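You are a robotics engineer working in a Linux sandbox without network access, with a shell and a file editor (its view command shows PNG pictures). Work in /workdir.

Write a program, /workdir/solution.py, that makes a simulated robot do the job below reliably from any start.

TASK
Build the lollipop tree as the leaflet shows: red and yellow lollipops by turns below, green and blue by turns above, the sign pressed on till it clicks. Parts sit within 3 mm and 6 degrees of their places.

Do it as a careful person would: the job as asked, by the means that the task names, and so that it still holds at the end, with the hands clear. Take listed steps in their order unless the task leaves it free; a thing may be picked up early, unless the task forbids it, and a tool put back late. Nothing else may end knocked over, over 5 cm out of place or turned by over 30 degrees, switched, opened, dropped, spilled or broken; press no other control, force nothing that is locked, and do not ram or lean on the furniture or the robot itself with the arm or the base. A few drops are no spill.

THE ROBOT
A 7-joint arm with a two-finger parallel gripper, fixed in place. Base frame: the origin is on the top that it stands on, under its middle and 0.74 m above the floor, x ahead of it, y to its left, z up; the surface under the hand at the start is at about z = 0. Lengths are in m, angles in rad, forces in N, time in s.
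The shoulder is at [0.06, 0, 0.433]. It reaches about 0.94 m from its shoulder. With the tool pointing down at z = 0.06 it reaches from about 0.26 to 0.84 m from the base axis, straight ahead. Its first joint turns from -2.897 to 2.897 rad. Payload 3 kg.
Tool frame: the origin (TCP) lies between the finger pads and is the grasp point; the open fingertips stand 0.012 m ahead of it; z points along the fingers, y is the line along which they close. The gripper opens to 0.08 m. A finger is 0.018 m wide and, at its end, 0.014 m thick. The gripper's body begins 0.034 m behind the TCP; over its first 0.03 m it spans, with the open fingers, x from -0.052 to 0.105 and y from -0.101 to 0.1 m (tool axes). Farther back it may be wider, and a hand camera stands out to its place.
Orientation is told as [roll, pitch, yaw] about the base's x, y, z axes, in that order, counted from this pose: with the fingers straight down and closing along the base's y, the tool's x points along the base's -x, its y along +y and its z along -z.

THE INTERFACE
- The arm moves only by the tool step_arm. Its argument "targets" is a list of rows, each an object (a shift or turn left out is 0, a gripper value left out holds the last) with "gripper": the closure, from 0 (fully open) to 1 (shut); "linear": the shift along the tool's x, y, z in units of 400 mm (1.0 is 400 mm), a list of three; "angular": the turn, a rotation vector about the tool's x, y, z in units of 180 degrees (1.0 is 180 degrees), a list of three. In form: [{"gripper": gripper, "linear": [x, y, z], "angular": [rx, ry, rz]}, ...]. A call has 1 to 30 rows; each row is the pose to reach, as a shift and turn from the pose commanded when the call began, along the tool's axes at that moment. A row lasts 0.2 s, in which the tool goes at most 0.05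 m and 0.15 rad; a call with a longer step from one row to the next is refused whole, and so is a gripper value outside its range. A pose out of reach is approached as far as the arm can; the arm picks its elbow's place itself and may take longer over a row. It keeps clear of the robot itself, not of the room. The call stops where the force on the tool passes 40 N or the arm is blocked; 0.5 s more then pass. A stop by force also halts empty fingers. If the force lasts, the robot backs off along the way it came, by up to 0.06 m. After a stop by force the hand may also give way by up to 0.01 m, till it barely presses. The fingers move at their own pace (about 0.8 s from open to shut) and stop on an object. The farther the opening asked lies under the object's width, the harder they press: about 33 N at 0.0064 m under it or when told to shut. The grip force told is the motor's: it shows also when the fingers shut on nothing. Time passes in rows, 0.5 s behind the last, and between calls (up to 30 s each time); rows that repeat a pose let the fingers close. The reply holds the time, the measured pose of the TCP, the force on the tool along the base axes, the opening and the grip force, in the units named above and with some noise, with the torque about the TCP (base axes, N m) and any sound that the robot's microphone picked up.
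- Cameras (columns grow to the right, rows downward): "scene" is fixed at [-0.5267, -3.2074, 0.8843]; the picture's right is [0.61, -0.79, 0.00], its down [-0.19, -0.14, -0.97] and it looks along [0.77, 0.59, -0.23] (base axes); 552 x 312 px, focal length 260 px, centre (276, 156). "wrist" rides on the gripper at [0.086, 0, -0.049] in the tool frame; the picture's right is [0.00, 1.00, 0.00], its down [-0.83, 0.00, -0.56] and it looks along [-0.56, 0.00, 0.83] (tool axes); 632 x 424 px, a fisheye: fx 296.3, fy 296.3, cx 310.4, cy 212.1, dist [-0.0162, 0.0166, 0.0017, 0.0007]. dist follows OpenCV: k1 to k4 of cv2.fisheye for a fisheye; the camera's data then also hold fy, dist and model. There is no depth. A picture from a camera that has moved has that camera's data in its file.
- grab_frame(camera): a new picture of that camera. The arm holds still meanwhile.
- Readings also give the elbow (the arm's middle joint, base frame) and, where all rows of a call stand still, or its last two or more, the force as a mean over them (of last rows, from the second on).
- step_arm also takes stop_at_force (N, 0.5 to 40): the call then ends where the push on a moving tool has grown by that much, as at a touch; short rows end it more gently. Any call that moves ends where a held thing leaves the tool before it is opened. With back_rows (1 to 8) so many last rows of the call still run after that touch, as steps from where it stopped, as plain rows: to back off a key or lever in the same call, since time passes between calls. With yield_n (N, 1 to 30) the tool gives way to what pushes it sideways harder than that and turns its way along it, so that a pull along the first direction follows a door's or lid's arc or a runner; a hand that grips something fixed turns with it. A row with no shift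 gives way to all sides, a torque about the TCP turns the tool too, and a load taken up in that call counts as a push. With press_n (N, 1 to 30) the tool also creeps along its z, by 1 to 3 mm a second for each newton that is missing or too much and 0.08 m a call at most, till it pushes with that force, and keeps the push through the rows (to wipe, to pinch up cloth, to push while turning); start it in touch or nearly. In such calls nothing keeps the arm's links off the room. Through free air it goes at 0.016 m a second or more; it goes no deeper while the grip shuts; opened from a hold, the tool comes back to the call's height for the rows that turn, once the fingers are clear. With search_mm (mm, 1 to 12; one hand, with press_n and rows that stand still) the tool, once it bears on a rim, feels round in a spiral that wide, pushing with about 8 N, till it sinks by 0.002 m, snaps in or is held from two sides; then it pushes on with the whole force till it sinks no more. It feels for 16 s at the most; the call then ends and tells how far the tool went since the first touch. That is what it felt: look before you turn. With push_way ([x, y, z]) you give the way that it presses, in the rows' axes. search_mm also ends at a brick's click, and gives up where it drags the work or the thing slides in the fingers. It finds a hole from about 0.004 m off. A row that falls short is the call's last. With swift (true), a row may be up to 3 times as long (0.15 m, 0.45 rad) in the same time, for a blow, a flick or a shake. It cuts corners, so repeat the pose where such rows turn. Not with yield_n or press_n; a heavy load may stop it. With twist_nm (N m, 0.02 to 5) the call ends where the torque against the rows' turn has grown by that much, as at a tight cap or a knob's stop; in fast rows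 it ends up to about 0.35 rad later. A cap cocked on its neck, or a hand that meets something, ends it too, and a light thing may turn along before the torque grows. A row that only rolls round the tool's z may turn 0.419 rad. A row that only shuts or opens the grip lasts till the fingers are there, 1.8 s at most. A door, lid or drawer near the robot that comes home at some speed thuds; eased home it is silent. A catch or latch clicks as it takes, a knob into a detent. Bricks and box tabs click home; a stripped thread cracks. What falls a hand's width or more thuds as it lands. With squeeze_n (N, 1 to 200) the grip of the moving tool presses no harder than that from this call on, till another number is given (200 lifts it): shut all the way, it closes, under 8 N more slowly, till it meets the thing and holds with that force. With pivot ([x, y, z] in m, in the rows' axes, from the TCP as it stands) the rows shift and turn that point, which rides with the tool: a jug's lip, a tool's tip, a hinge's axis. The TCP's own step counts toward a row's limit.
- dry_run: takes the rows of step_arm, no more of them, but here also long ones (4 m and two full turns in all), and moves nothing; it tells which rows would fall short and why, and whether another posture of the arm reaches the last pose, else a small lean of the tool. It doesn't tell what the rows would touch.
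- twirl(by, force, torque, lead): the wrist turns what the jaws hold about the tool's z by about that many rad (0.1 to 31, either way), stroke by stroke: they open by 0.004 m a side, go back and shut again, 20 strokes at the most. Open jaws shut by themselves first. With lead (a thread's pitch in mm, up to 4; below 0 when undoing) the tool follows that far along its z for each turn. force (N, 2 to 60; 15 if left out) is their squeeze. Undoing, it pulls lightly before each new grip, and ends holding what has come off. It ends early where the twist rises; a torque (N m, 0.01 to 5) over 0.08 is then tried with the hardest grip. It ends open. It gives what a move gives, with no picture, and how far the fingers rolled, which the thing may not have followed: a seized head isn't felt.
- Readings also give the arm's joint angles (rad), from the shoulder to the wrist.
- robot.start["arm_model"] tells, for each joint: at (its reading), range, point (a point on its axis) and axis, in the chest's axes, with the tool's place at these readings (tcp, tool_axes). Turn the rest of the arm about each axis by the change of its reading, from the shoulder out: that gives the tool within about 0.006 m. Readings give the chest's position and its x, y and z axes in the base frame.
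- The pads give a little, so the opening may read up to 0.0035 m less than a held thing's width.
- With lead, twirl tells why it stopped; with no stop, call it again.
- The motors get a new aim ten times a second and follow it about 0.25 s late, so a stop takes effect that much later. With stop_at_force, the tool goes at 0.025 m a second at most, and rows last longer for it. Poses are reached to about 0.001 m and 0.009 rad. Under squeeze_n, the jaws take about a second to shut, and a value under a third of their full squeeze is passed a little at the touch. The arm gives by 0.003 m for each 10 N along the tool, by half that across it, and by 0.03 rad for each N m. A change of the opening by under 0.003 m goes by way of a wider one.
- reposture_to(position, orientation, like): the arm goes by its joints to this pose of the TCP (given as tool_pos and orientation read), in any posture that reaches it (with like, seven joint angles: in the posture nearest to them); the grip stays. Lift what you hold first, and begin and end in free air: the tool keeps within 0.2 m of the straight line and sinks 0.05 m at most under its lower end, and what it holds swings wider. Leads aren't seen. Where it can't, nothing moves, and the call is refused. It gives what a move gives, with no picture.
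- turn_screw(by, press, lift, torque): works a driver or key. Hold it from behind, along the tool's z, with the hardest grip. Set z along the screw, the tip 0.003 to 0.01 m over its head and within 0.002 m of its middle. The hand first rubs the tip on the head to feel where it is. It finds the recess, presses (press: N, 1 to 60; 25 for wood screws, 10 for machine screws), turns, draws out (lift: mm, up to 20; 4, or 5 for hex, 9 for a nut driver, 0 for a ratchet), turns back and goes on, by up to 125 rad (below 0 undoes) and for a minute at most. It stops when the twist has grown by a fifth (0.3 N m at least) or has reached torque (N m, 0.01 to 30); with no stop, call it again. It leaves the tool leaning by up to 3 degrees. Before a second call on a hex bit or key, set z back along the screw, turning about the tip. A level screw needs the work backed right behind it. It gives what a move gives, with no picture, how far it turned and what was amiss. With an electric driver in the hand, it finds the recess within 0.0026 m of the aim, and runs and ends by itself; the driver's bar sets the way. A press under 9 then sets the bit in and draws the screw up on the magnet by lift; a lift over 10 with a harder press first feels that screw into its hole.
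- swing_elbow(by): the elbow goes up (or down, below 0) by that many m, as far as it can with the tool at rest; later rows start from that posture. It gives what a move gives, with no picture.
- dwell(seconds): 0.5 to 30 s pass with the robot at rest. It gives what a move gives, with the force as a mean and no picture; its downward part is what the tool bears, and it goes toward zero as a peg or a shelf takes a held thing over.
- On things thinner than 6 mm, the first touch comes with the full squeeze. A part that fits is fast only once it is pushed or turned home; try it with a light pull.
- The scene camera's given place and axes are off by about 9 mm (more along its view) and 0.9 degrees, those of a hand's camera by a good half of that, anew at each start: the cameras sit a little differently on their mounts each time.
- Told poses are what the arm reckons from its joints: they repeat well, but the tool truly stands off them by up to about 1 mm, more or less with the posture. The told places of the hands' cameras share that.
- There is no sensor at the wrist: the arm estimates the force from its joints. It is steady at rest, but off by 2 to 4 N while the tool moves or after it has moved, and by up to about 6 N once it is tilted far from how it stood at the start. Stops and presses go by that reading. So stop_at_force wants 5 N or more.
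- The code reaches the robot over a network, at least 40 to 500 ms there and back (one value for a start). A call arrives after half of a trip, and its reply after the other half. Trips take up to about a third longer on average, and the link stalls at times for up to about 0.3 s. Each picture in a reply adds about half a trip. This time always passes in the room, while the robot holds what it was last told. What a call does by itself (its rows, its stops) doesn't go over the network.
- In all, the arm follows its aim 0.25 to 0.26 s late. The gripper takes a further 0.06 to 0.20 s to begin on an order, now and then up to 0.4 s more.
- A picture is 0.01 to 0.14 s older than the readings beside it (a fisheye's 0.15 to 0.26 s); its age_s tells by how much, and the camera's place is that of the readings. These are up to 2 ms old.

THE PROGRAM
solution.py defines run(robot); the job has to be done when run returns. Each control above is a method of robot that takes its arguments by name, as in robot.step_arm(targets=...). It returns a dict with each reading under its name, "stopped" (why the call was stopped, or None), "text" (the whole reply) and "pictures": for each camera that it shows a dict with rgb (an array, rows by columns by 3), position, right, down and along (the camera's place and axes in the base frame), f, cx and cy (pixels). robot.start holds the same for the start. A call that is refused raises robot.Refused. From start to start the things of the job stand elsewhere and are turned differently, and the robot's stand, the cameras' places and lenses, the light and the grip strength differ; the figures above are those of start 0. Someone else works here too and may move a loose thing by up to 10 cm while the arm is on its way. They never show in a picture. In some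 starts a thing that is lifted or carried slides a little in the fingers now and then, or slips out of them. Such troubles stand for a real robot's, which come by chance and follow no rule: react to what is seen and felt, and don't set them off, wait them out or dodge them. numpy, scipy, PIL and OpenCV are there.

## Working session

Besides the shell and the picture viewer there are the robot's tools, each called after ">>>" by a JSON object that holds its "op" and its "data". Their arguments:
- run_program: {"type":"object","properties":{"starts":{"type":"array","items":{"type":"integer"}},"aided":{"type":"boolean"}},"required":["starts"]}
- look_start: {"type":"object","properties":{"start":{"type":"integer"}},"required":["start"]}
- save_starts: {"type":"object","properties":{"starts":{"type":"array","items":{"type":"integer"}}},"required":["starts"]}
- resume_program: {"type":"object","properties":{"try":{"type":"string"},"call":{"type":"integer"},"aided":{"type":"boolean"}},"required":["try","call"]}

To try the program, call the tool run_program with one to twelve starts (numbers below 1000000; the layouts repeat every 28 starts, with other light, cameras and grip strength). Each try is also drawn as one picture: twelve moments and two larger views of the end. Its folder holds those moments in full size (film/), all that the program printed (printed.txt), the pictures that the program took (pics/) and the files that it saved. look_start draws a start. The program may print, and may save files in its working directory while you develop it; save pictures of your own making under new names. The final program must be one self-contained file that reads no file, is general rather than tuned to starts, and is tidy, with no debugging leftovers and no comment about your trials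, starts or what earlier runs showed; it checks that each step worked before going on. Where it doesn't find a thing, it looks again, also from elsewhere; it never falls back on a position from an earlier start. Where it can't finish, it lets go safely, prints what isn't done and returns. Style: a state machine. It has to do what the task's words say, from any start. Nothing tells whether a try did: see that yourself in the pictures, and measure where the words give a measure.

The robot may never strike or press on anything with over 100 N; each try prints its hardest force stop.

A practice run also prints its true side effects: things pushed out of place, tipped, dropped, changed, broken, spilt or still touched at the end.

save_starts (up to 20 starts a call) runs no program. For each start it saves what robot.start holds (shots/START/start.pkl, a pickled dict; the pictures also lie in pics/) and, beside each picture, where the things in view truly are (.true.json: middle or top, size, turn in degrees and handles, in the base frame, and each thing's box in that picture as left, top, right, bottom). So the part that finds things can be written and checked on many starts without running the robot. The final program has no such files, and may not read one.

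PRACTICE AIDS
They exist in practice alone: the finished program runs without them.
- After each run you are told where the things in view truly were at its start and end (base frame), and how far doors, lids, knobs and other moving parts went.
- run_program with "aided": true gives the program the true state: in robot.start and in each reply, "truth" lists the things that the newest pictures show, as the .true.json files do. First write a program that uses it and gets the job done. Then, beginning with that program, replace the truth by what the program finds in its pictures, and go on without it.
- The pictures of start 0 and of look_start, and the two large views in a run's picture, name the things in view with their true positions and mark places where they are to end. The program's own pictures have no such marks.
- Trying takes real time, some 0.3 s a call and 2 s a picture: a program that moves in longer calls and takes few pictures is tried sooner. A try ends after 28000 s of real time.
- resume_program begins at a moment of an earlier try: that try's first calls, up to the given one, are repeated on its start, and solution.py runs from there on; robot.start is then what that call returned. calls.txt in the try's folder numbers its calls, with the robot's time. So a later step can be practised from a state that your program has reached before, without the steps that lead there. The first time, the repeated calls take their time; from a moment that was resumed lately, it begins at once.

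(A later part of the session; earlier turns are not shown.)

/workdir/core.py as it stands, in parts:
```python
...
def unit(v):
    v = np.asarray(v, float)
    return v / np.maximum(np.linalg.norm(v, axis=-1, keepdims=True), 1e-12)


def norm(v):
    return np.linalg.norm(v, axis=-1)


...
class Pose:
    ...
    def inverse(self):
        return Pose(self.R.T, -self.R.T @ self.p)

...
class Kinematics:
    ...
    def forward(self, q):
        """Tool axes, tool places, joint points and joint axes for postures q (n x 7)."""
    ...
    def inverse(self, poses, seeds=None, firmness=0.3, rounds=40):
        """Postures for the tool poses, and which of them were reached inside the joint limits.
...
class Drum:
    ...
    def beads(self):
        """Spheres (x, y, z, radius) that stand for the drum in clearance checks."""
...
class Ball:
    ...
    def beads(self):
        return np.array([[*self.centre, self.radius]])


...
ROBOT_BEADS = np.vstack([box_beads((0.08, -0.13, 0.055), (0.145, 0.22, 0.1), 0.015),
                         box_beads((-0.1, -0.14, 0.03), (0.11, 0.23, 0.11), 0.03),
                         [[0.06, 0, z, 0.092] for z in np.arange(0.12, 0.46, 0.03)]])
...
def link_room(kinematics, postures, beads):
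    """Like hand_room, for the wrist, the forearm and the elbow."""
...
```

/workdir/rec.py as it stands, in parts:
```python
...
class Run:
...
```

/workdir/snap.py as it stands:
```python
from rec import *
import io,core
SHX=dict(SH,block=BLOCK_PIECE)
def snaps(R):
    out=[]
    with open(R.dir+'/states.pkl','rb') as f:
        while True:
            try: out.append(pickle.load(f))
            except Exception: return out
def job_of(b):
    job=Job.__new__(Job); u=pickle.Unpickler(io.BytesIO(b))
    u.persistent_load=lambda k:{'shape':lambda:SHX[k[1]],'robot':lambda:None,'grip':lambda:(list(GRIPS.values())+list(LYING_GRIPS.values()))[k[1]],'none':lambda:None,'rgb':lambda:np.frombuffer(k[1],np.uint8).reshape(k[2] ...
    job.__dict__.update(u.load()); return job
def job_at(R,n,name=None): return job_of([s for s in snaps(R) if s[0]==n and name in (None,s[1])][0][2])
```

```bash
cd /workdir && grep -n "" runs/024_start33/log.txt | grep -v "has_moved False\|travel" | awk -F: '$1>95' | grep -v "fit@.* large tier\|fit@.* small tier x1 \|held .* head\| t=.* \(release\|check\|grasp\|carry\|plant\|align\|approach\|choose\)" | cut -c1-140 | awk '!seen[substr($0,index($0,":"))]++' | head -230
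```

```text
96:[102] t=163 gauge small tier
101:   gauged [0.0, 0.1, 0.0]
104:   route small tier [387.9, 28.2, 0.5]  3.93 0.02 [-0.34  0.22  0.03  2.23  0.31  0.88 -2.35] 1.8s
115:[111] t=171 thread small tier
116:   push 0.4
121:   route sign [259.0, 178.6, 12.0]  ( 3.14 (0.45 0.0)) 0.31 [ 0.69  0.    0.    2.82  0.13  0.77 -3.05] 0.8s
124:   fit@122 sign x1 score 0.99 shift [2.3, -0.6, 0.2] turn [0.2, -0.2, -0.7]
125:   fit@124 sign x1 score 0.98 shift [0.3, 0.2, 0.4] turn [-0.0, 0.0, -0.0]
126:   fit@126 sign x1 score 0.96 shift [0.0, -0.2, 0.2] turn [-0.1, 0.1, -0.2]
128:[129] t=202 gauge sign
129:   fit@130 held sign x1 score 0.95 shift [0.3, -0.8, -0.4] turn [0.1, -1.0, -0.3]
131:   fit@130 held sign x1 score 0.93 shift [-0.1, -0.6, -0.2] turn [0.0, -0.0, -0.1]
132:   fit@130 held sign x1 score 0.96 shift [0.3, -0.2, -0.3] turn [0.1, -1.1, -0.3]
133:   gauged [0.3, -0.8, -0.5]
136:   route sign [261.6, 178.0, 12.8]  0.0 0.0 [-0.32  0.33  0.01  1.95  0.14  1.3  -2.9 ] 2.8s
138:   fit@133 held sign x1 score 0.99 shift [-0.3, 0.1, 0.2] turn [0.0, 0.6, 0.2]
141:   fit@135 held sign x1 score 0.98 shift [-0.3, 0.1, 0.2] turn [0.0, 0.6, 0.3]
144:[136] t=211 press_on sign
145:   call 137 step_arm stopped: stopped in row 13: the force on the tool changed by as much  heard: snap [-0.6, -0.2, -1.4]
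146:   push 1.2
149:   fit@140 sign x1 score 0.99 shift [0.3, 0.4, 0.0] turn [-0.0, -0.0, 0.2]
151:   route yellow lollipop [637.4, -361.2, 89.0] (large tier 2.0) ( 5.06 (-0.2 0.0)) 0.32 [-0.61  0.75  0.03  1.49  0.11  1.06  0.57] 2.9s
154:   fit@147 yellow head x1 score 0.91 shift [-0.4, 0.5, 0.0] turn [0.0, -0.0, 0.0]
155:   fit@149 yellow head x1 score 0.93 shift [0.0, 0.1, 0.2] turn [0.0, -0.0, 0.1]
156:   fit@151 yellow head x1 score 0.81 shift [-0.1, 0.2, 0.5] turn [0.0, 0.0, 0.1]
159:[154] t=242 gauge yellow lollipop
162:   along_streak 0.83
163:   gauged [0.2, 0.3, -0.2]
166:   route yellow lollipop [636.9, -360.4, 89.7] (large tier 2.0) 4.36 0.07 [-0.37  0.12  0.06  2.74  0.4   0.16 -0.86] 5.4s
175:   call 167 step_arm stopped: stopped in row 18: the force on the tool changed by as much  heard: None [-2.3, -1.1, 1.2]
176:   push -0.4
178:   twist 1.0
183:   route red lollipop [651.1, -429.0, 89.0] (large tier 1.0) ( 4.89 (-0.2 0.0)) 0.32 [-0.68  0.93  0.03  1.18  0.12  1.18  0.68] 3.5s
186:   fit@178 red head x1 score 0.72 shift [0.3, 1.8, -0.0] turn [-0.0, -0.0, -0.0]
188:   fit@180 red head x1 score 0.77 shift [0.1, -1.0, -0.1] turn [0.0, -0.0, -0.0]
190:   fit@182 red head x1 score 0.76 shift [-0.0, -0.1, 0.1] turn [0.0, 0.0, -0.0]
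193:[185] t=286 gauge red lollipop
196:   along_streak 0.9
197:   gauged [-0.3, 0.5, -0.2]
200:   route red lollipop [651.4, -428.2, 89.0] (large tier 1.0) 4.54 0.17 [-0.14  0.11 -0.07  2.77 -0.39  0.13  0.8 ] 5.1s
209:   call 198 step_arm stopped: stopped in row 18: the force on the tool changed by as much  heard: None [0.3, -0.3, 2.8]
210:   push -0.9
212:   twist 2.1
217:   route red lollipop [718.3, -411.2, 89.0] (large tier 3.0) ( 1.92 (-0.2 0.0)) 0.32 [-0.51  0.9  -0.05  1.31 -0.13  0.79 -2.37] 3.1s
220:   fit@209 red head x1 score 0.65 shift [0.8, 0.0, -0.0] turn [0.0, 0.0, 0.0]
222:   fit@211 red head x1 score 0.76 shift [-0.6, 0.7, -0.1] turn [0.0, -0.0, -0.0]
224:   fit@213 red head x1 score 0.80 shift [-0.2, 0.2, -0.0] turn [-0.0, -0.0, -0.2]
227:[216] t=333 gauge red lollipop
230:   along_streak 0.38
231:   gauged None
235:   along_streak 0.75
236:   gauged [-0.2, 1.1, -0.3]
239:   route red lollipop [718.3, -410.2, 88.9] (large tier 3.0) 1.05 0.04 [-0.53  0.23  0.07  2.51  0.39  0.37 -1.58] 2.2s
250:   call 233 step_arm stopped: stopped in row 18: the force on the tool changed by as much  heard: None [-0.6, -0.1, 2.3]
251:   push -0.8
253:   twist 0.6
258:   route yellow lollipop [692.7, -454.5, 89.0] (large tier 0.0) ( 2.44 (-0.2 0.0)) 0.32 [-0.62  0.88 -0.01  1.35 -0.02  0.71 -3.05] 2.9s
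261:   fit@243 yellow head x1 score 0.83 shift [-1.0, 1.0, 0.0] turn [0.0, -0.0, -0.0]
263:   fit@245 yellow head x1 score 0.78 shift [-0.1, 0.4, 0.2] turn [-0.0, -0.0, -0.0]
265:   fit@247 yellow head x1 score 0.62 shift [0.0, -0.1, 0.3] turn [-0.0, -0.0, -0.1]
268:[250] t=381 gauge yellow lollipop
271:   along_streak 0.49
272:   gauged [-1.2, -1.3, -0.7]
275:   route yellow lollipop [691.6, -453.3, 89.6] (large tier 0.0) 0.7 0.04 [ 0.06  0.22 -0.11  2.55 -0.3   0.31  1.64] 8.7s
277:   has_moved True
278:   SETBACK The yellow lollipop has slid in the fingers. | 
279:[257] t=393 recover yellow lollipop
280:[258] t=394 gauge yellow lollipop
283:   along_streak 0.39
288:   along_streak 0.79
289:   gauged [2.4, 2.4, 0.4]
293:   along_streak 0.44
294:   gauged [1.9, 1.2, 1.0]
297:   route yellow lollipop [691.6, -453.3, 89.6] (large tier 0.0) 1.22 0.09 [ 0.03  0.23 -0.06  2.47 -0.36  0.49  1.19] 5.3s
304:   call 276 step_arm stopped: stopped in row 17: the force on the tool changed by as much  heard: None [0.1, 1.6, 2.1]
305:   push 0.7
307:   twist 0.7
312:   route yellow lollipop [318.3, -177.2, 89.0] (large tier 4.0) ( 2.97 (0.3 0.0)) 0.66 [-0.53 -0.08 -0.03  2.81 -0.18  0.7  -3.38] 14.3s
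315:   fit@287 yellow head x1 score 1.00 shift [0.8, 0.2, 0.1] turn [-0.0, -0.0, 0.0]
316:   fit@289 yellow head x1 score 1.00 shift [0.4, -0.1, 0.6] turn [-0.0, -0.0, 0.0]
317:   fit@291 yellow head x1 score 0.91 shift [0.6, 0.0, 0.6] turn [-0.0, -0.0, 0.7]
319:[294] t=462 gauge yellow lollipop
322:   along_streak 0.76
323:   gauged [-0.8, -1.1, 0.8]
327:   along_streak 0.88
328:   gauged [-1.5, 1.0, 0.8]
331:   route yellow lollipop [320.0, -177.1, 90.2] (large tier 4.0) 0.17 0.04 [-0.64  0.57  0.09  1.89  0.48  1.13 -2.59] 4.5s
343:   call 312 step_arm stopped: stopped in row 18: the force on the tool changed by as much  heard: None [1.0, -1.5, 1.5]
344:   push -0.7
346:   twist 0.0
351:   route red lollipop [359.1, -146.4, 89.0] (large tier 7.0) ( 5.76 (-0.3 0.0)) 0.35 [-0.46 -0.02 -0.    2.73  0.03  0.73  0.04] 8.9s
354:   fit@322 red head x1 score 0.65 shift [0.1, -1.0, -0.0] turn [-0.0, -0.0, -0.0]
356:   fit@324 red head x1 score 0.77 shift [0.2, 0.2, -0.1] turn [-0.0, -0.0, -0.0]
358:   fit@326 red head x1 score 0.81 shift [0.1, 0.2, -0.0] turn [0.0, 0.0, -0.1]
361:[329] t=521 gauge red lollipop
364:   along_streak 0.86
365:   gauged [-0.1, 1.1, -0.4]
368:   route red lollipop [359.5, -147.1, 88.9] (large tier 7.0) 4.19 0.21 [-0.09  0.44  0.01  2.08  0.04  0.77  1.57] 4.8s
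371:   SETBACK The red lollipop has slid in the fingers. | 
372:[335] t=528 recover red lollipop
373:[336] t=529 gauge red lollipop
376:   along_streak 0.12
382:   gauged [-0.5, 1.2, 2.1]
386:   along_streak 0.47
387:   gauged [0.5, -0.2, 2.7]
390:   route red lollipop [359.5, -147.1, 88.9] (large tier 7.0) 3.14 0.27 [-0.18  0.37  0.1   2.26 -0.36  0.43 -3.36] 5.0s
397:   call 354 step_arm stopped: stopped in row 19: the force on the tool changed by as much  heard: None [-0.7, 0.6, 2.2]
398:   push -1.0
400:   twist 0.8
405:   route red lollipop [260.5, -99.5, 89.0] (large tier 5.0) ( 4.54 (0.2 0.0)) 1.71 [-0.38  0.11  0.25  2.68  2.57 -0.43 -0.99] 9.5s
408:   fit@366 red head x1 score 0.82 shift [0.0, 0.4, -0.1] turn [-0.0, 0.0, -0.0]
410:   fit@368 red head x1 score 0.80 shift [0.9, -1.4, 0.3] turn [0.0, 0.0, -0.1]
412:   fit@370 red head x1 score 0.86 shift [0.3, 0.5, 0.4] turn [0.0, 0.0, -0.3]
414:[373] t=592 gauge red lollipop
417:   along_streak 0.52
418:   gauged [0.2, 0.1, -0.1]
421:   REFUSED reposture_to it found no way there; nothing moved
423:   route red lollipop [261.6, -100.0, 89.7] (large tier 5.0) 4.89 0.0 [-0.37  0.83  0.02  1.4   0.11  1.45 -2.9 ] 7.5s
432:   call 390 step_arm stopped: stopped in row 17: the force on the tool changed by as much  heard: None [-0.9, 0.8, 3.8]
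435:   twist 0.3
440:   route yellow lollipop [329.0, -110.4, 89.0] (large tier 6.0) ( 6.11 (-0.38 0.0)) 0.57 [-0.36 -0.09  0.    2.81 -0.1   0.8  -0.11] 8.0
443:   fit@401 yellow head x1 score 0.93 shift [1.3, 0.2, 0.0] turn [-0.0, 0.0, -0.0]
444:   fit@403 yellow head x1 score 0.87 shift [-0.0, 0.1, 0.1] turn [-0.0, 0.0, -0.0]
445:   fit@405 yellow head x1 score 0.76 shift [-0.1, 0.1, 0.3] turn [-0.0, 0.0, -0.3]
448:   call 407 step_arm stopped: stopped in row 4: the held thing left the tool; the commande heard: None [-1.1, -0.4, 1.0]
449:   SETBACK The yellow lollipop was not lifted. | 
450:[408] t=646 recover yellow lollipop
451:[408] t=646 survey yellow lollipop
452:[410] t=647 search yellow lollipop
461:[435] t=677 take_stock yellow lollipop
462:   loose [('yellow', [327.7, -107.1, 89.0]), ('green ', [302.4, -69.2, 89.0]), ('green ', [611.7, -402.1, 89.0]), ('blue l', [677.8, -38
464:   route yellow lollipop [327.7, -107.1, 89.0] (large tier 6.0) ( 1.57 (0.5 0.15)) 1.09 [-0.53 -0.07 -0.01  2.81  0.47  0.86 -2.47] 12.6
467:   fit@441 yellow head x1 score 0.91 shift [-0.0, -0.3, 0.1] turn [-0.0, 0.0, 0.1]
468:   fit@443 yellow head x1 score 0.84 shift [-0.1, -0.5, 0.6] turn [-0.0, 0.0, 0.0]
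470:   fit@445 yellow head x1 score 0.78 shift [-0.1, -0.1, 0.1] turn [-0.0, 0.0, -0.1]
473:[448] t=722 gauge yellow lollipop
476:   along_streak 0.11
481:   along_streak 0.78
482:   gauged [1.2, -3.0, -1.2]
486:   along_streak 0.53
487:   gauged [0.3, -3.0, -0.2]
490:   route yellow lollipop [327.5, -108.0, 89.8] (large tier 6.0) 1.57 0.02 [-0.05  1.08  0.01  1.01 -0.35  1.87 -3.32] 7.1s
494:[461] t=737 recover yellow lollipop
495:[462] t=738 gauge yellow lollipop
498:   along_streak 0.54
499:   gauged [-1.7, 6.5, 9.7]
504:   gauged [2.0, 9.3, 1.3]
509:   gauged [2.1, 9.3, 1.5]
512:   route yellow lollipop [327.5, -108.0, 89.8] (large tier 6.0) 0.7 0.63 [-0.23  1.14  0.02  0.88  0.09  1.94 -2.51] 9.4s
521:   call 484 step_arm stopped: stopped in row 18: the force on the tool changed by as much  heard: None [-1.6, 0.8, 0.9]
524:   twist -0.2
530:   route green lollipop [611.7, -402.1, 89.0] (small tier 2.0) ( 5.59 (-0.2 0.0)) 0.32 [-0.64  0.78  0.    1.43  0.01  1.13  0.06] 3.5s
533:   fit@494 green head x1 score 0.52 shift [-2.6, 0.1, -0.0] turn [-0.0, -0.0, -0.0]
535:   fit@496 green head x1 score 0.72 shift [0.8, -0.6, -0.2] turn [-0.0, -0.0, -0.0]
537:   fit@498 green head x1 score 0.58 shift [1.0, 0.1, 0.2] turn [0.0, 0.0, 0.1]
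540:[501] t=794 gauge green lollipop
544:   gauged [-0.3, 0.8, -0.2]
547:   route green lollipop [610.9, -402.5, 89.0] (small tier 2.0) 3.84 0.08 [-0.19 -0.11  0.01  2.72 -0.18  0.4   0.59] 6.1s
556:   call 514 step_arm stopped: stopped in row 18: the force on the tool changed by as much  heard: None [-1.2, 1.2, 1.1]
557:   push -0.6
559:   twist -0.5
564:   route blue lollipop [677.8, -385.5, 89.0] (small tier 3.0) ( 2.44 (0.0 0.0)) 0.32 [-0.56  0.81  0.    1.42  0.    0.91 -3.  ] 2.0s
567:   fit@525 blue head x1 score 0.88 shift [0.9, -0.4, -0.1] turn [0.0, 0.0, -0.0]
568:   fit@527 blue head x1 score 0.75 shift [-0.6, 0.9, 0.0] turn [-0.0, -0.0, 0.0]
570:   fit@529 blue head x1 score 0.79 shift [-0.1, -0.1, 0.2] turn [-0.0, -0.0, 0.0]
573:[532] t=839 gauge blue lollipop
577:   gauged [-1.2, -2.0, -0.6]
580:   route blue lollipop [678.0, -385.1, 89.2] (small tier 3.0) 0.52 0.06 [-0.48  0.04  0.01  2.49  0.58  0.61 -1.75] 3.7s
589:   call 542 step_arm stopped: stopped in row 18: the force on the tool changed by as much  heard: None [0.3, -0.8, 1.2]
590:   push 0.1
592:   twist -1.0
596:   fit@546 small tier x8 score 0.78 shift [0.2, 0.3, 0.2] turn [2.3, -1.6, 43.5]
598:   route blue lollipop [290.2, -137.9, 89.0] (small tier 1.0) ( 2.62 (0.5 0.0)) 0.49 [-0.54 -0.07  0.    2.79 -0.01  0.92 -3.15] 15.9s
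601:   fit@552 blue head x1 score 0.82 shift [0.9, 0.5, -0.0] turn [0.0, -0.0, -0.0]
603:   fit@554 blue head x1 score 0.77 shift [0.0, -0.1, 0.1] turn [-0.0, -0.0, -0.1]
605:   fit@556 blue head x1 score 0.74 shift [0.3, -0.4, 0.5] turn [-0.0, -0.0, -0.2]
608:[559] t=891 gauge blue lollipop
611:   along_streak 0.45
612:   gauged [-1.1, -1.2, 0.5]
615:   route blue lollipop [291.5, -137.9, 89.5] (small tier 1.0) 0.0 0.32 [ 0.04  0.57  0.02  1.68 -0.42  1.58 -3.3 ] 5.2s
621:   fit@567 small tier x8 score 0.76 shift [-0.6, -0.9, -0.1] turn [-1.0, -1.8, 45.4]
624:   fit@569 small tier x8 score 0.73 shift [-0.0, 0.3, -0.3] turn [-0.9, -1.4, 44.9]
626:   call 571 step_arm stopped: stopped in row 18: the force on the tool changed by as much  heard: None [-0.4, 0.2, 2.0]
627:   push -0.3
629:   fit@572 small tier x8 score 0.74 shift [-0.6, -0.7, 0.1] turn [-4.7, -2.7, 44.2]
630:   twist -0.9
635:   route green lollipop [302.4, -69.2, 89.0] (small tier 0.0) ( 2.79 (0.5 0.0)) 0.54 [-0.29 -0.07 -0.    2.79  0.03  0.92 -3.11] 13.9s
638:   fit@581 green head x1 score 0.82 shift [-0.0, 0.2, -0.1] turn [0.0, 0.0, 0.0]
640:   fit@583 green head x1 score 0.77 shift [-0.5, 0.6, -0.2] turn [0.0, 0.0, 0.3]
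642:   fit@585 green head x1 score 0.73 shift [0.8, -0.3, 0.2] turn [-0.0, -0.0, 0.2]
645:   SETBACK The green lollipop was not lifted. | 
646:[588] t=942 recover green lollipop
647:[588] t=942 survey green lollipop
648:[590] t=944 search green lollipop
657:[616] t=978 take_stock green lollipop
658:   loose [('green !', [258.7, -15.6, 17.0])] foot [555.1, -126.0, 0.0] err [2.8, 2.2, -0.3, -6.1, -4.5, 1.9] stack [0, 99, -31, -34, -35
660:   route green lollipop [258.7, -15.6, 17.0] (small tier 0.0) ( 4.89 (0.5 -0.3)) 1.27 [ 0.34  0.24 -0.06  2.78 -0.76  0.92 -0.28] 2.2s
663:   fit@621 green lollipop x1 score 0.77 shift [0.1, 0.5, -2.4] turn [0.8, 0.6, -0.0]
664:   fit@621 green lollipop x2 score 0.78 shift [-2.7, 2.8, -17.5] turn [11.8, 4.7, 0.2]
665:   fit@623 green lollipop x1 score 0.82 shift [0.2, -0.0, 2.2] turn [-0.6, 0.2, 0.3]
666:   fit@623 green lollipop x2 score 0.78 shift [-0.5, 0.3, -7.0] turn [9.6, 3.1, 0.4]
667:   fit@625 green lollipop x1 score 0.85 shift [-0.0, -0.0, -0.6] turn [0.3, 0.0, 0.5]
668:   fit@625 green lollipop x2 score 0.83 shift [-0.2, 0.3, -2.3] turn [4.2, 2.9, -0.1]
670:[628] t=1022 gauge green lollipop
674:   gauged [-0.3, 0.9, -0.7]
677:   route green lollipop [259.0, -15.1, 16.2] (small tier 0.0) 4.36 0.02 [-0.52  0.81  0.08  1.31  0.42  1.78 -2.89] 6.6s
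684:   call 639 step_arm stopped: stopped in row 19: the force on the tool changed by as much  heard: None [-0.1, 0.4, 0.0]
687:   twist -0.7
692:[643] t=1042 survey green lollipop
693:[645] t=1044 search green lollipop
702:[671] t=1080 take_stock green lollipop
703:   loose [] foot [554.6, -125.7, 0.0] err [2.8, 2.2, -0.3, -6.1, -4.5, 1.9] stack [0, 100, -31, -33, -35] filled 12 leaflet 330 spots 8 
705:[671] t=1080 finish green lollipop
```

```bash
cd /workdir && python3 - <<'E'
from rec import *
for r in ('024s33','021s6','021s19','024s30'):
    R=Run(r)
    print(r,[(n,round(c[2]['finger_gap']*1000,1)) for n,c in enumerate(R.calls) if c[0]=='step_arm' and c[1]['targets'][0].get('gripper')==1 and c[2]['finger_gap']>.028])
R=Run('024s33')
for n in list(range(404,409))+list(range(584,589)):
    c=R.calls[n]
    if 'tool_pos' in c[2]: print(n,c[0],c[2]['clock'],np.array(c[2]['tool_pos'])*1000,c[2]['finger_gap'],c[2]['contact_force'],c[2]['grip_force'],c[2]['stopped'])
E
python3 rec.py 024s33 3 2 180,0,270,200 405 585 556 151 291 326
```

```text
024s33 [(152, 31.0), (183, 31.0), (214, 30.0), (248, 29.8), (292, 30.3), (327, 30.0), (371, 30.7), (406, 30.1), (446, 30.3), (499, 31.0), (530, 31.0), (557, 30.9), (586, 30.1), (626, 31.0)]
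021s6 [(262, 31.2), (296, 31.2), (325, 30.0), (398, 31.2), (426, 30.8), (457, 30.0), (485, 31.2), (518, 30.8), (553, 31.2), (581, 30.8), (653, 30.4), (681, 30.0)]
021s19 [(264, 30.8), (295, 31.1), (374, 30.8), (407, 29.7), (435, 30.8), (517, 29.7), (572, 30.8), (670, 31.1), (736, 30.4), (769, 30.1), (797, 30.1), (884, 30.8)]
024s30 [(764, 30.6), (830, 30.8), (893, 30.1), (955, 29.7)]
404 step_arm 640.8 [ 332.3 -110.    93.6] 0.0413 [-0.5, -0.5, 1.9] 0.1 None
406 step_arm 642.1 [ 332.5 -110.    93.6] 0.0301 [-1.3, -0.8, 1.5] 29.0 None
407 step_arm 644.3 [ 332.  -109.9  127.9] 0.0 [-1.1, -0.4, 1.0] 15.8 stopped in row 4: the held thing left the tool; the commanded pose is now the measured one
408 step_arm 645.7 [ 332.4 -109.8  212.7] 0.0 [-1.9, 0.5, 1.1] 15.8 None
584 step_arm 937.5 [305.2 -69.7  93. ] 0.0409 [0.2, -0.8, 1.4] 0.2 None
586 step_arm 938.9 [305.2 -69.7  93. ] 0.0301 [0.1, -0.6, 1.3] 28.8 None
587 step_arm 940.9 [305.1 -70.  128.2] 0.0301 [-1.0, 0.7, -1.1] 29.3 None
588 step_arm 942.3 [319.5 -72.9 213.1] 0.0 [1.0, -0.7, -0.8] 17.6 None
```

View /workdir/tmp/m1.png

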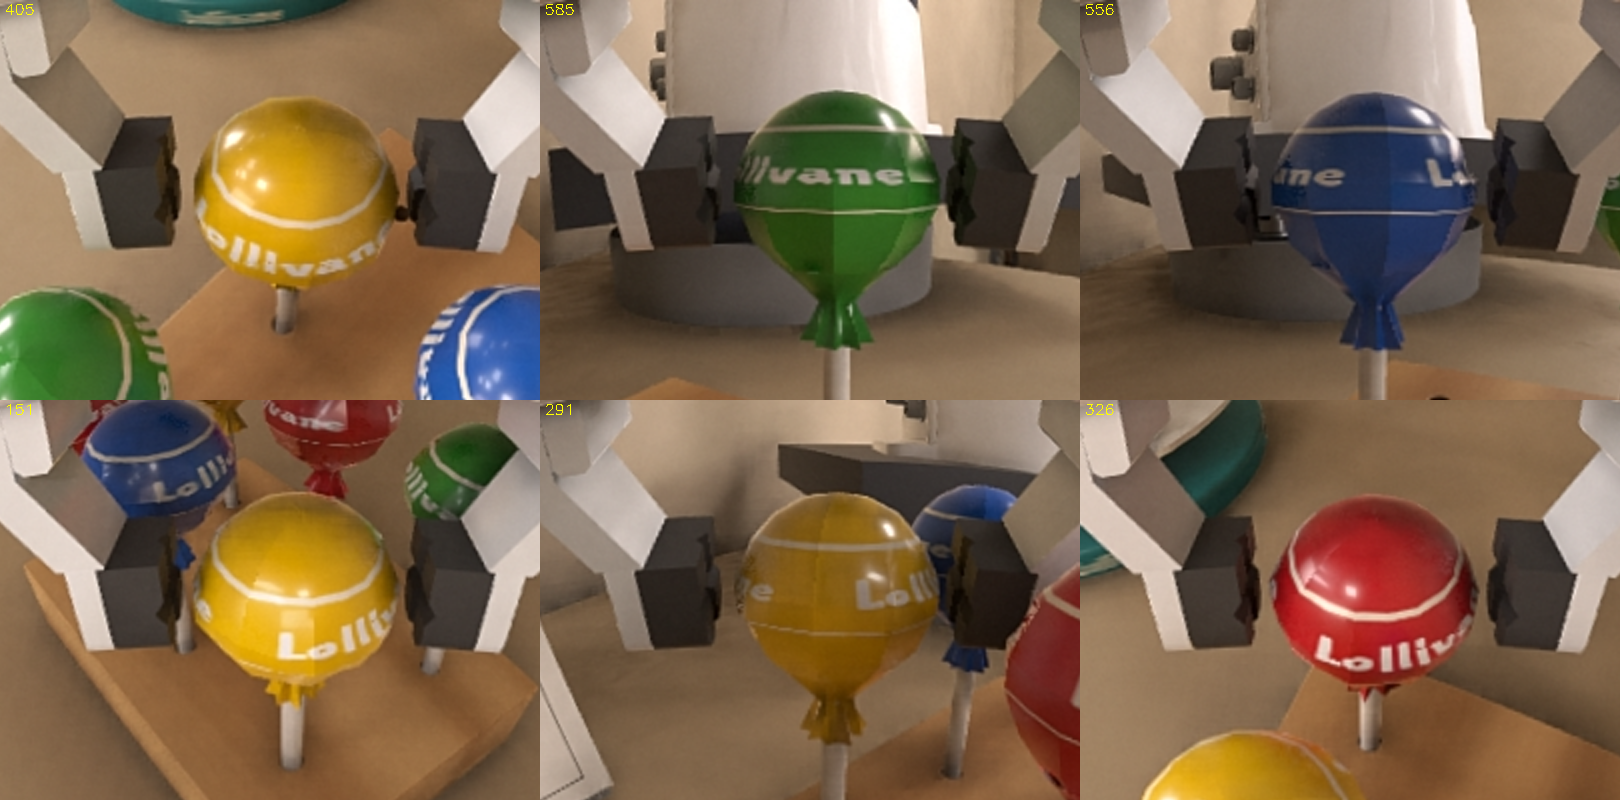

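```bash
cd /workdir && grep -h -B3 "blocked" runs/024_*/log.txt | cut -c1-150; python3 - <<'E'
from snap import *
R=Run('024s32')
j=job_at(R,245,'lay_down'); b=j.bench; K=j.arm.kinematics
print('spots',b.spots[:3],'table',b.table.p,b.table.yaw)
for n in range(246,254):
    c=R.calls[n]; r=c[2]
    if isinstance(r,dict) and 'tool_pos' in r:
        q=np.array(r['joint angles']); print(n,c[0],r['tool_pos'],np.round(r['orientation'],2),q,r['elbow'],r['stopped'])
        pts=K.forward(q)[2][0]; print('    wrist',pts[4],'flange',pts[6],'depth',b.table.inverse()(pts[[3,4,6]])[:,0],link_room(K,q[None],b.beads()))
print('leaflet',b.leaflet[[0,21,-22,-1]])
E
ls runs/024_start32/film | head -20
```

```text
[767] t=1357 carry red lollipop
[767] t=1357 lay_down red lollipop
   travel [0.21, 0.39, 0.39, 0.16]
   call 772 step_arm stopped: stopped in row 12: the arm was blocked (forearm on something heard: None [-1.3, -1.0, 0.5]
--
[245] t=450 carry red lollipop
[245] t=450 lay_down red lollipop
   travel [0.19, 0.33, 0.33, 0.19]
   call 250 step_arm stopped: stopped in row 9: the arm was blocked (forearm on something  heard: None [0.8, -1.9, 0.1]
--
[359] t=675 carry red lollipop
[359] t=675 lay_down red lollipop
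   travel [0.19, 0.21, 0.21, 0.15]
   call 363 step_arm stopped: stopped in row 7: the arm was blocked (forearm on something  heard: None [3.5, -1.5, 1.5]
spots [[ 0.45  0.01  0.  ]
 [ 0.49 -0.31  0.  ]
 [ 0.71 -0.28  0.  ]] table [ 0.68 -0.02  0.  ] -2.356194490192345
246 reposture_to [0.4098, 0.0095, 0.3295] [-0.    0.    0.03] [ 0.03 -0.46  0.    2.82 -0.    0.78  0.  ] [-0.006, -0.0021, 0.7531] None
    wrist [0.32 0.01 0.54] flange [0.41 0.01 0.43] depth [0.47 0.23 0.17] [3.26]
247 reposture_to [0.5968, -0.0974, 0.304] [-0.23  0.14  1.67] [-0.55  0.1   0.36  2.4  -0.26  0.4  -1.65] [0.1681, -0.032, 0.7398] None
    wrist [ 0.46 -0.08  0.48] flange [ 0.57 -0.09  0.4 ] depth [0.37 0.2  0.12] [4.69]
248 reposture_to [0.7264, -0.2729, 0.3301] [ 0.01  0.75 -3.14] [-1.21  0.68  0.81  1.96 -0.59  0.04 -3.25] [0.2019, -0.2061, 0.643] None
    wrist [ 0.52 -0.26  0.42] flange [ 0.66 -0.27  0.4 ] depth [0.47 0.28 0.19] [4.95]
249 reposture_to [0.7385, -0.2779, 0.193] [0.   0.75 3.14] [-0.96  0.93  0.51  1.8  -0.68 -0.14 -3.21] [0.2629, -0.2201, 0.564] None
    wrist [ 0.53 -0.27  0.28] flange [ 0.67 -0.28  0.27] depth [0.44 0.28 0.19] [4.66]
250 step_arm [0.7394, -0.2795, 0.1252] [ 0.    0.76 -3.14] [-0.88  1.08  0.41  1.7  -0.69 -0.22 -3.2 ] [0.2861, -0.2209, 0.515] stopped in row 9: the arm was blocked (forearm on something outside); the commanded pose is now the measured one
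    wrist [ 0.53 -0.27  0.22] flange [ 0.67 -0.28  0.2 ] depth [0.42 0.28 0.19] [2.2]
251 step_arm [0.7394, -0.2795, 0.1253] [ 0.    0.76 -3.14] [-0.88  1.08  0.41  1.7  -0.69 -0.22 -3.2 ] [0.286, -0.221, 0.5159] None
    wrist [ 0.53 -0.27  0.22] flange [ 0.67 -0.28  0.2 ] depth [0.42 0.28 0.19] [2.2]
252 step_arm [0.7394, -0.2796, 0.1253] [ 0.    0.76 -3.14] [-0.88  1.08  0.41  1.7  -0.69 -0.22 -3.2 ] [0.286, -0.221, 0.5159] None
    wrist [ 0.53 -0.27  0.22] flange [ 0.67 -0.28  0.2 ] depth [0.42 0.28 0.19] [2.2]
253 step_arm [0.7384, -0.2784, 0.1938] [ 0.    0.76 -3.14] [-0.96  0.93  0.5   1.8  -0.73 -0.15 -3.15] [0.263, -0.22, 0.5639] None
    wrist [ 0.53 -0.28  0.28] flange [ 0.67 -0.28  0.27] depth [0.44 0.29 0.19] [4.84]
leaflet [[ 0.46 -0.46 -0.    0.03]
 [ 0.16 -0.17 -0.    0.03]
 [ 0.39 -0.54  0.26  0.03]
 [ 0.08 -0.25  0.26  0.03]]
00_0s.png
01_34s.png
02_78s.png
03_121s.png
04_176s.png
05_218s.png
06_320s.png
07_419s.png
08_636s.png
09_897s.png
10_996s.png
11_1188s.png
```

View /workdir/runs/024_start32/film.png

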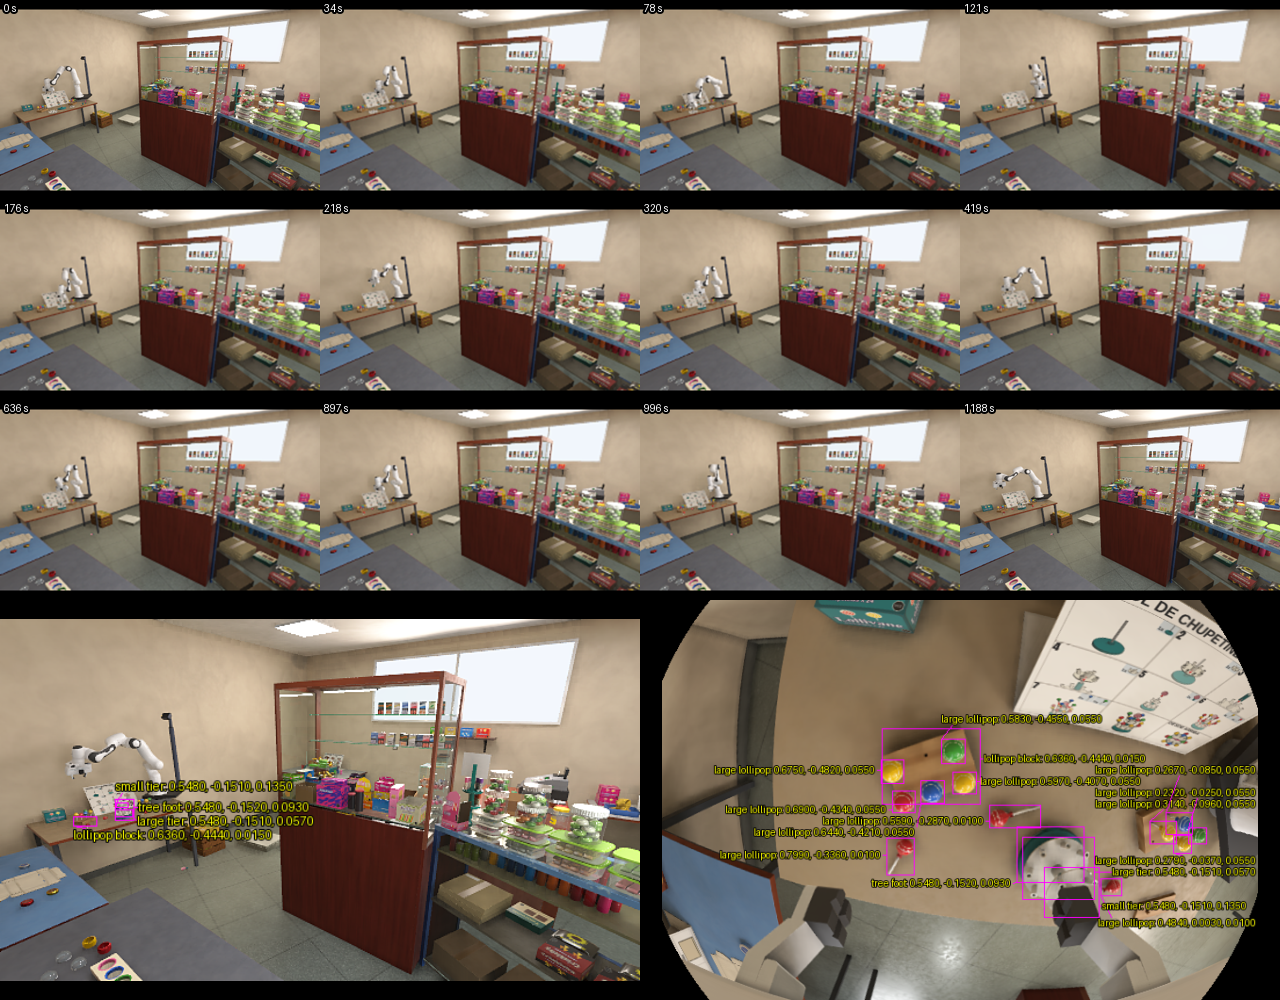

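```bash
cd /workdir && python3 - <<'E'
from snap import *
for r,n0,n in (('024s32',245,250),('024s32',359,363),('024s30',767,772)):
    R=Run(r); j=job_at(R,n0,'lay_down'); b=j.bench; K=j.arm.kinematics
    q=np.array(R.calls[n][2]['joint angles']); _,_,P,A=K.forward(q); P,A=P[0],A[0]; B=b.beads()[len(ROBOT_BEADS):]
    print(r,n,q,'u.toelbow',unit(P[3]-P[4])@A[4],norm(P[4]-P[5]))
    for s in (1,-1):
        c=[P[5]+s*.082*A[5],P[5]+s*.09*A[5]+.09*unit(P[3]-P[4]),P[5]+s*.05*A[5]+.18*unit(P[3]-P[4])]
        print('   ',s,[(round(float(np.min(norm(B[:,:3]-x)-B[:,3])),3),B[np.argmin(norm(B[:,:3]-x)-B[:,3]),:3].round(2)) for x in c])
E
python3 rec.py 024s35 2 1.2 - 345 349 379r 388r
```

```text
024s32 250 [-0.88  1.08  0.41  1.7  -0.69 -0.22 -3.2 ] u.toelbow -0.977650701455267 0.0
    1 [(0.05, array([ 0.55, -0.15,  0.18])), (0.121, array([ 0.55, -0.15,  0.18])), (0.214, array([ 0.55, -0.15,  0.18]))]
    -1 [(0.133, array([ 0.6 , -0.41,  0.09])), (0.165, array([ 0.36, -0.48,  0.2 ])), (0.192, array([ 0.29, -0.44,  0.26]))]
024s32 363 [-0.86  1.09  0.37  1.68 -0.78 -0.24 -3.1 ] u.toelbow -0.9776507014552671 5.551115123125783e-17
    1 [(0.052, array([ 0.55, -0.15,  0.18])), (0.116, array([ 0.55, -0.15,  0.18])), (0.209, array([ 0.55, -0.15,  0.18]))]
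    -1 [(0.126, array([ 0.6 , -0.41,  0.09])), (0.162, array([ 0.36, -0.48,  0.2 ])), (0.189, array([ 0.29, -0.44,  0.26]))]
024s30 772 [-0.88  1.22  0.36  1.61 -0.73 -0.29 -3.21] u.toelbow -0.97768040721906 0.0
    1 [(0.044, array([ 0.51, -0.16,  0.14])), (0.092, array([ 0.51, -0.16,  0.14])), (0.178, array([ 0.26, -0.31,  0.22]))]
    -1 [(0.102, array([ 0.57, -0.45,  0.09])), (0.112, array([ 0.35, -0.42,  0.16])), (0.125, array([ 0.29, -0.38,  0.24]))]
```

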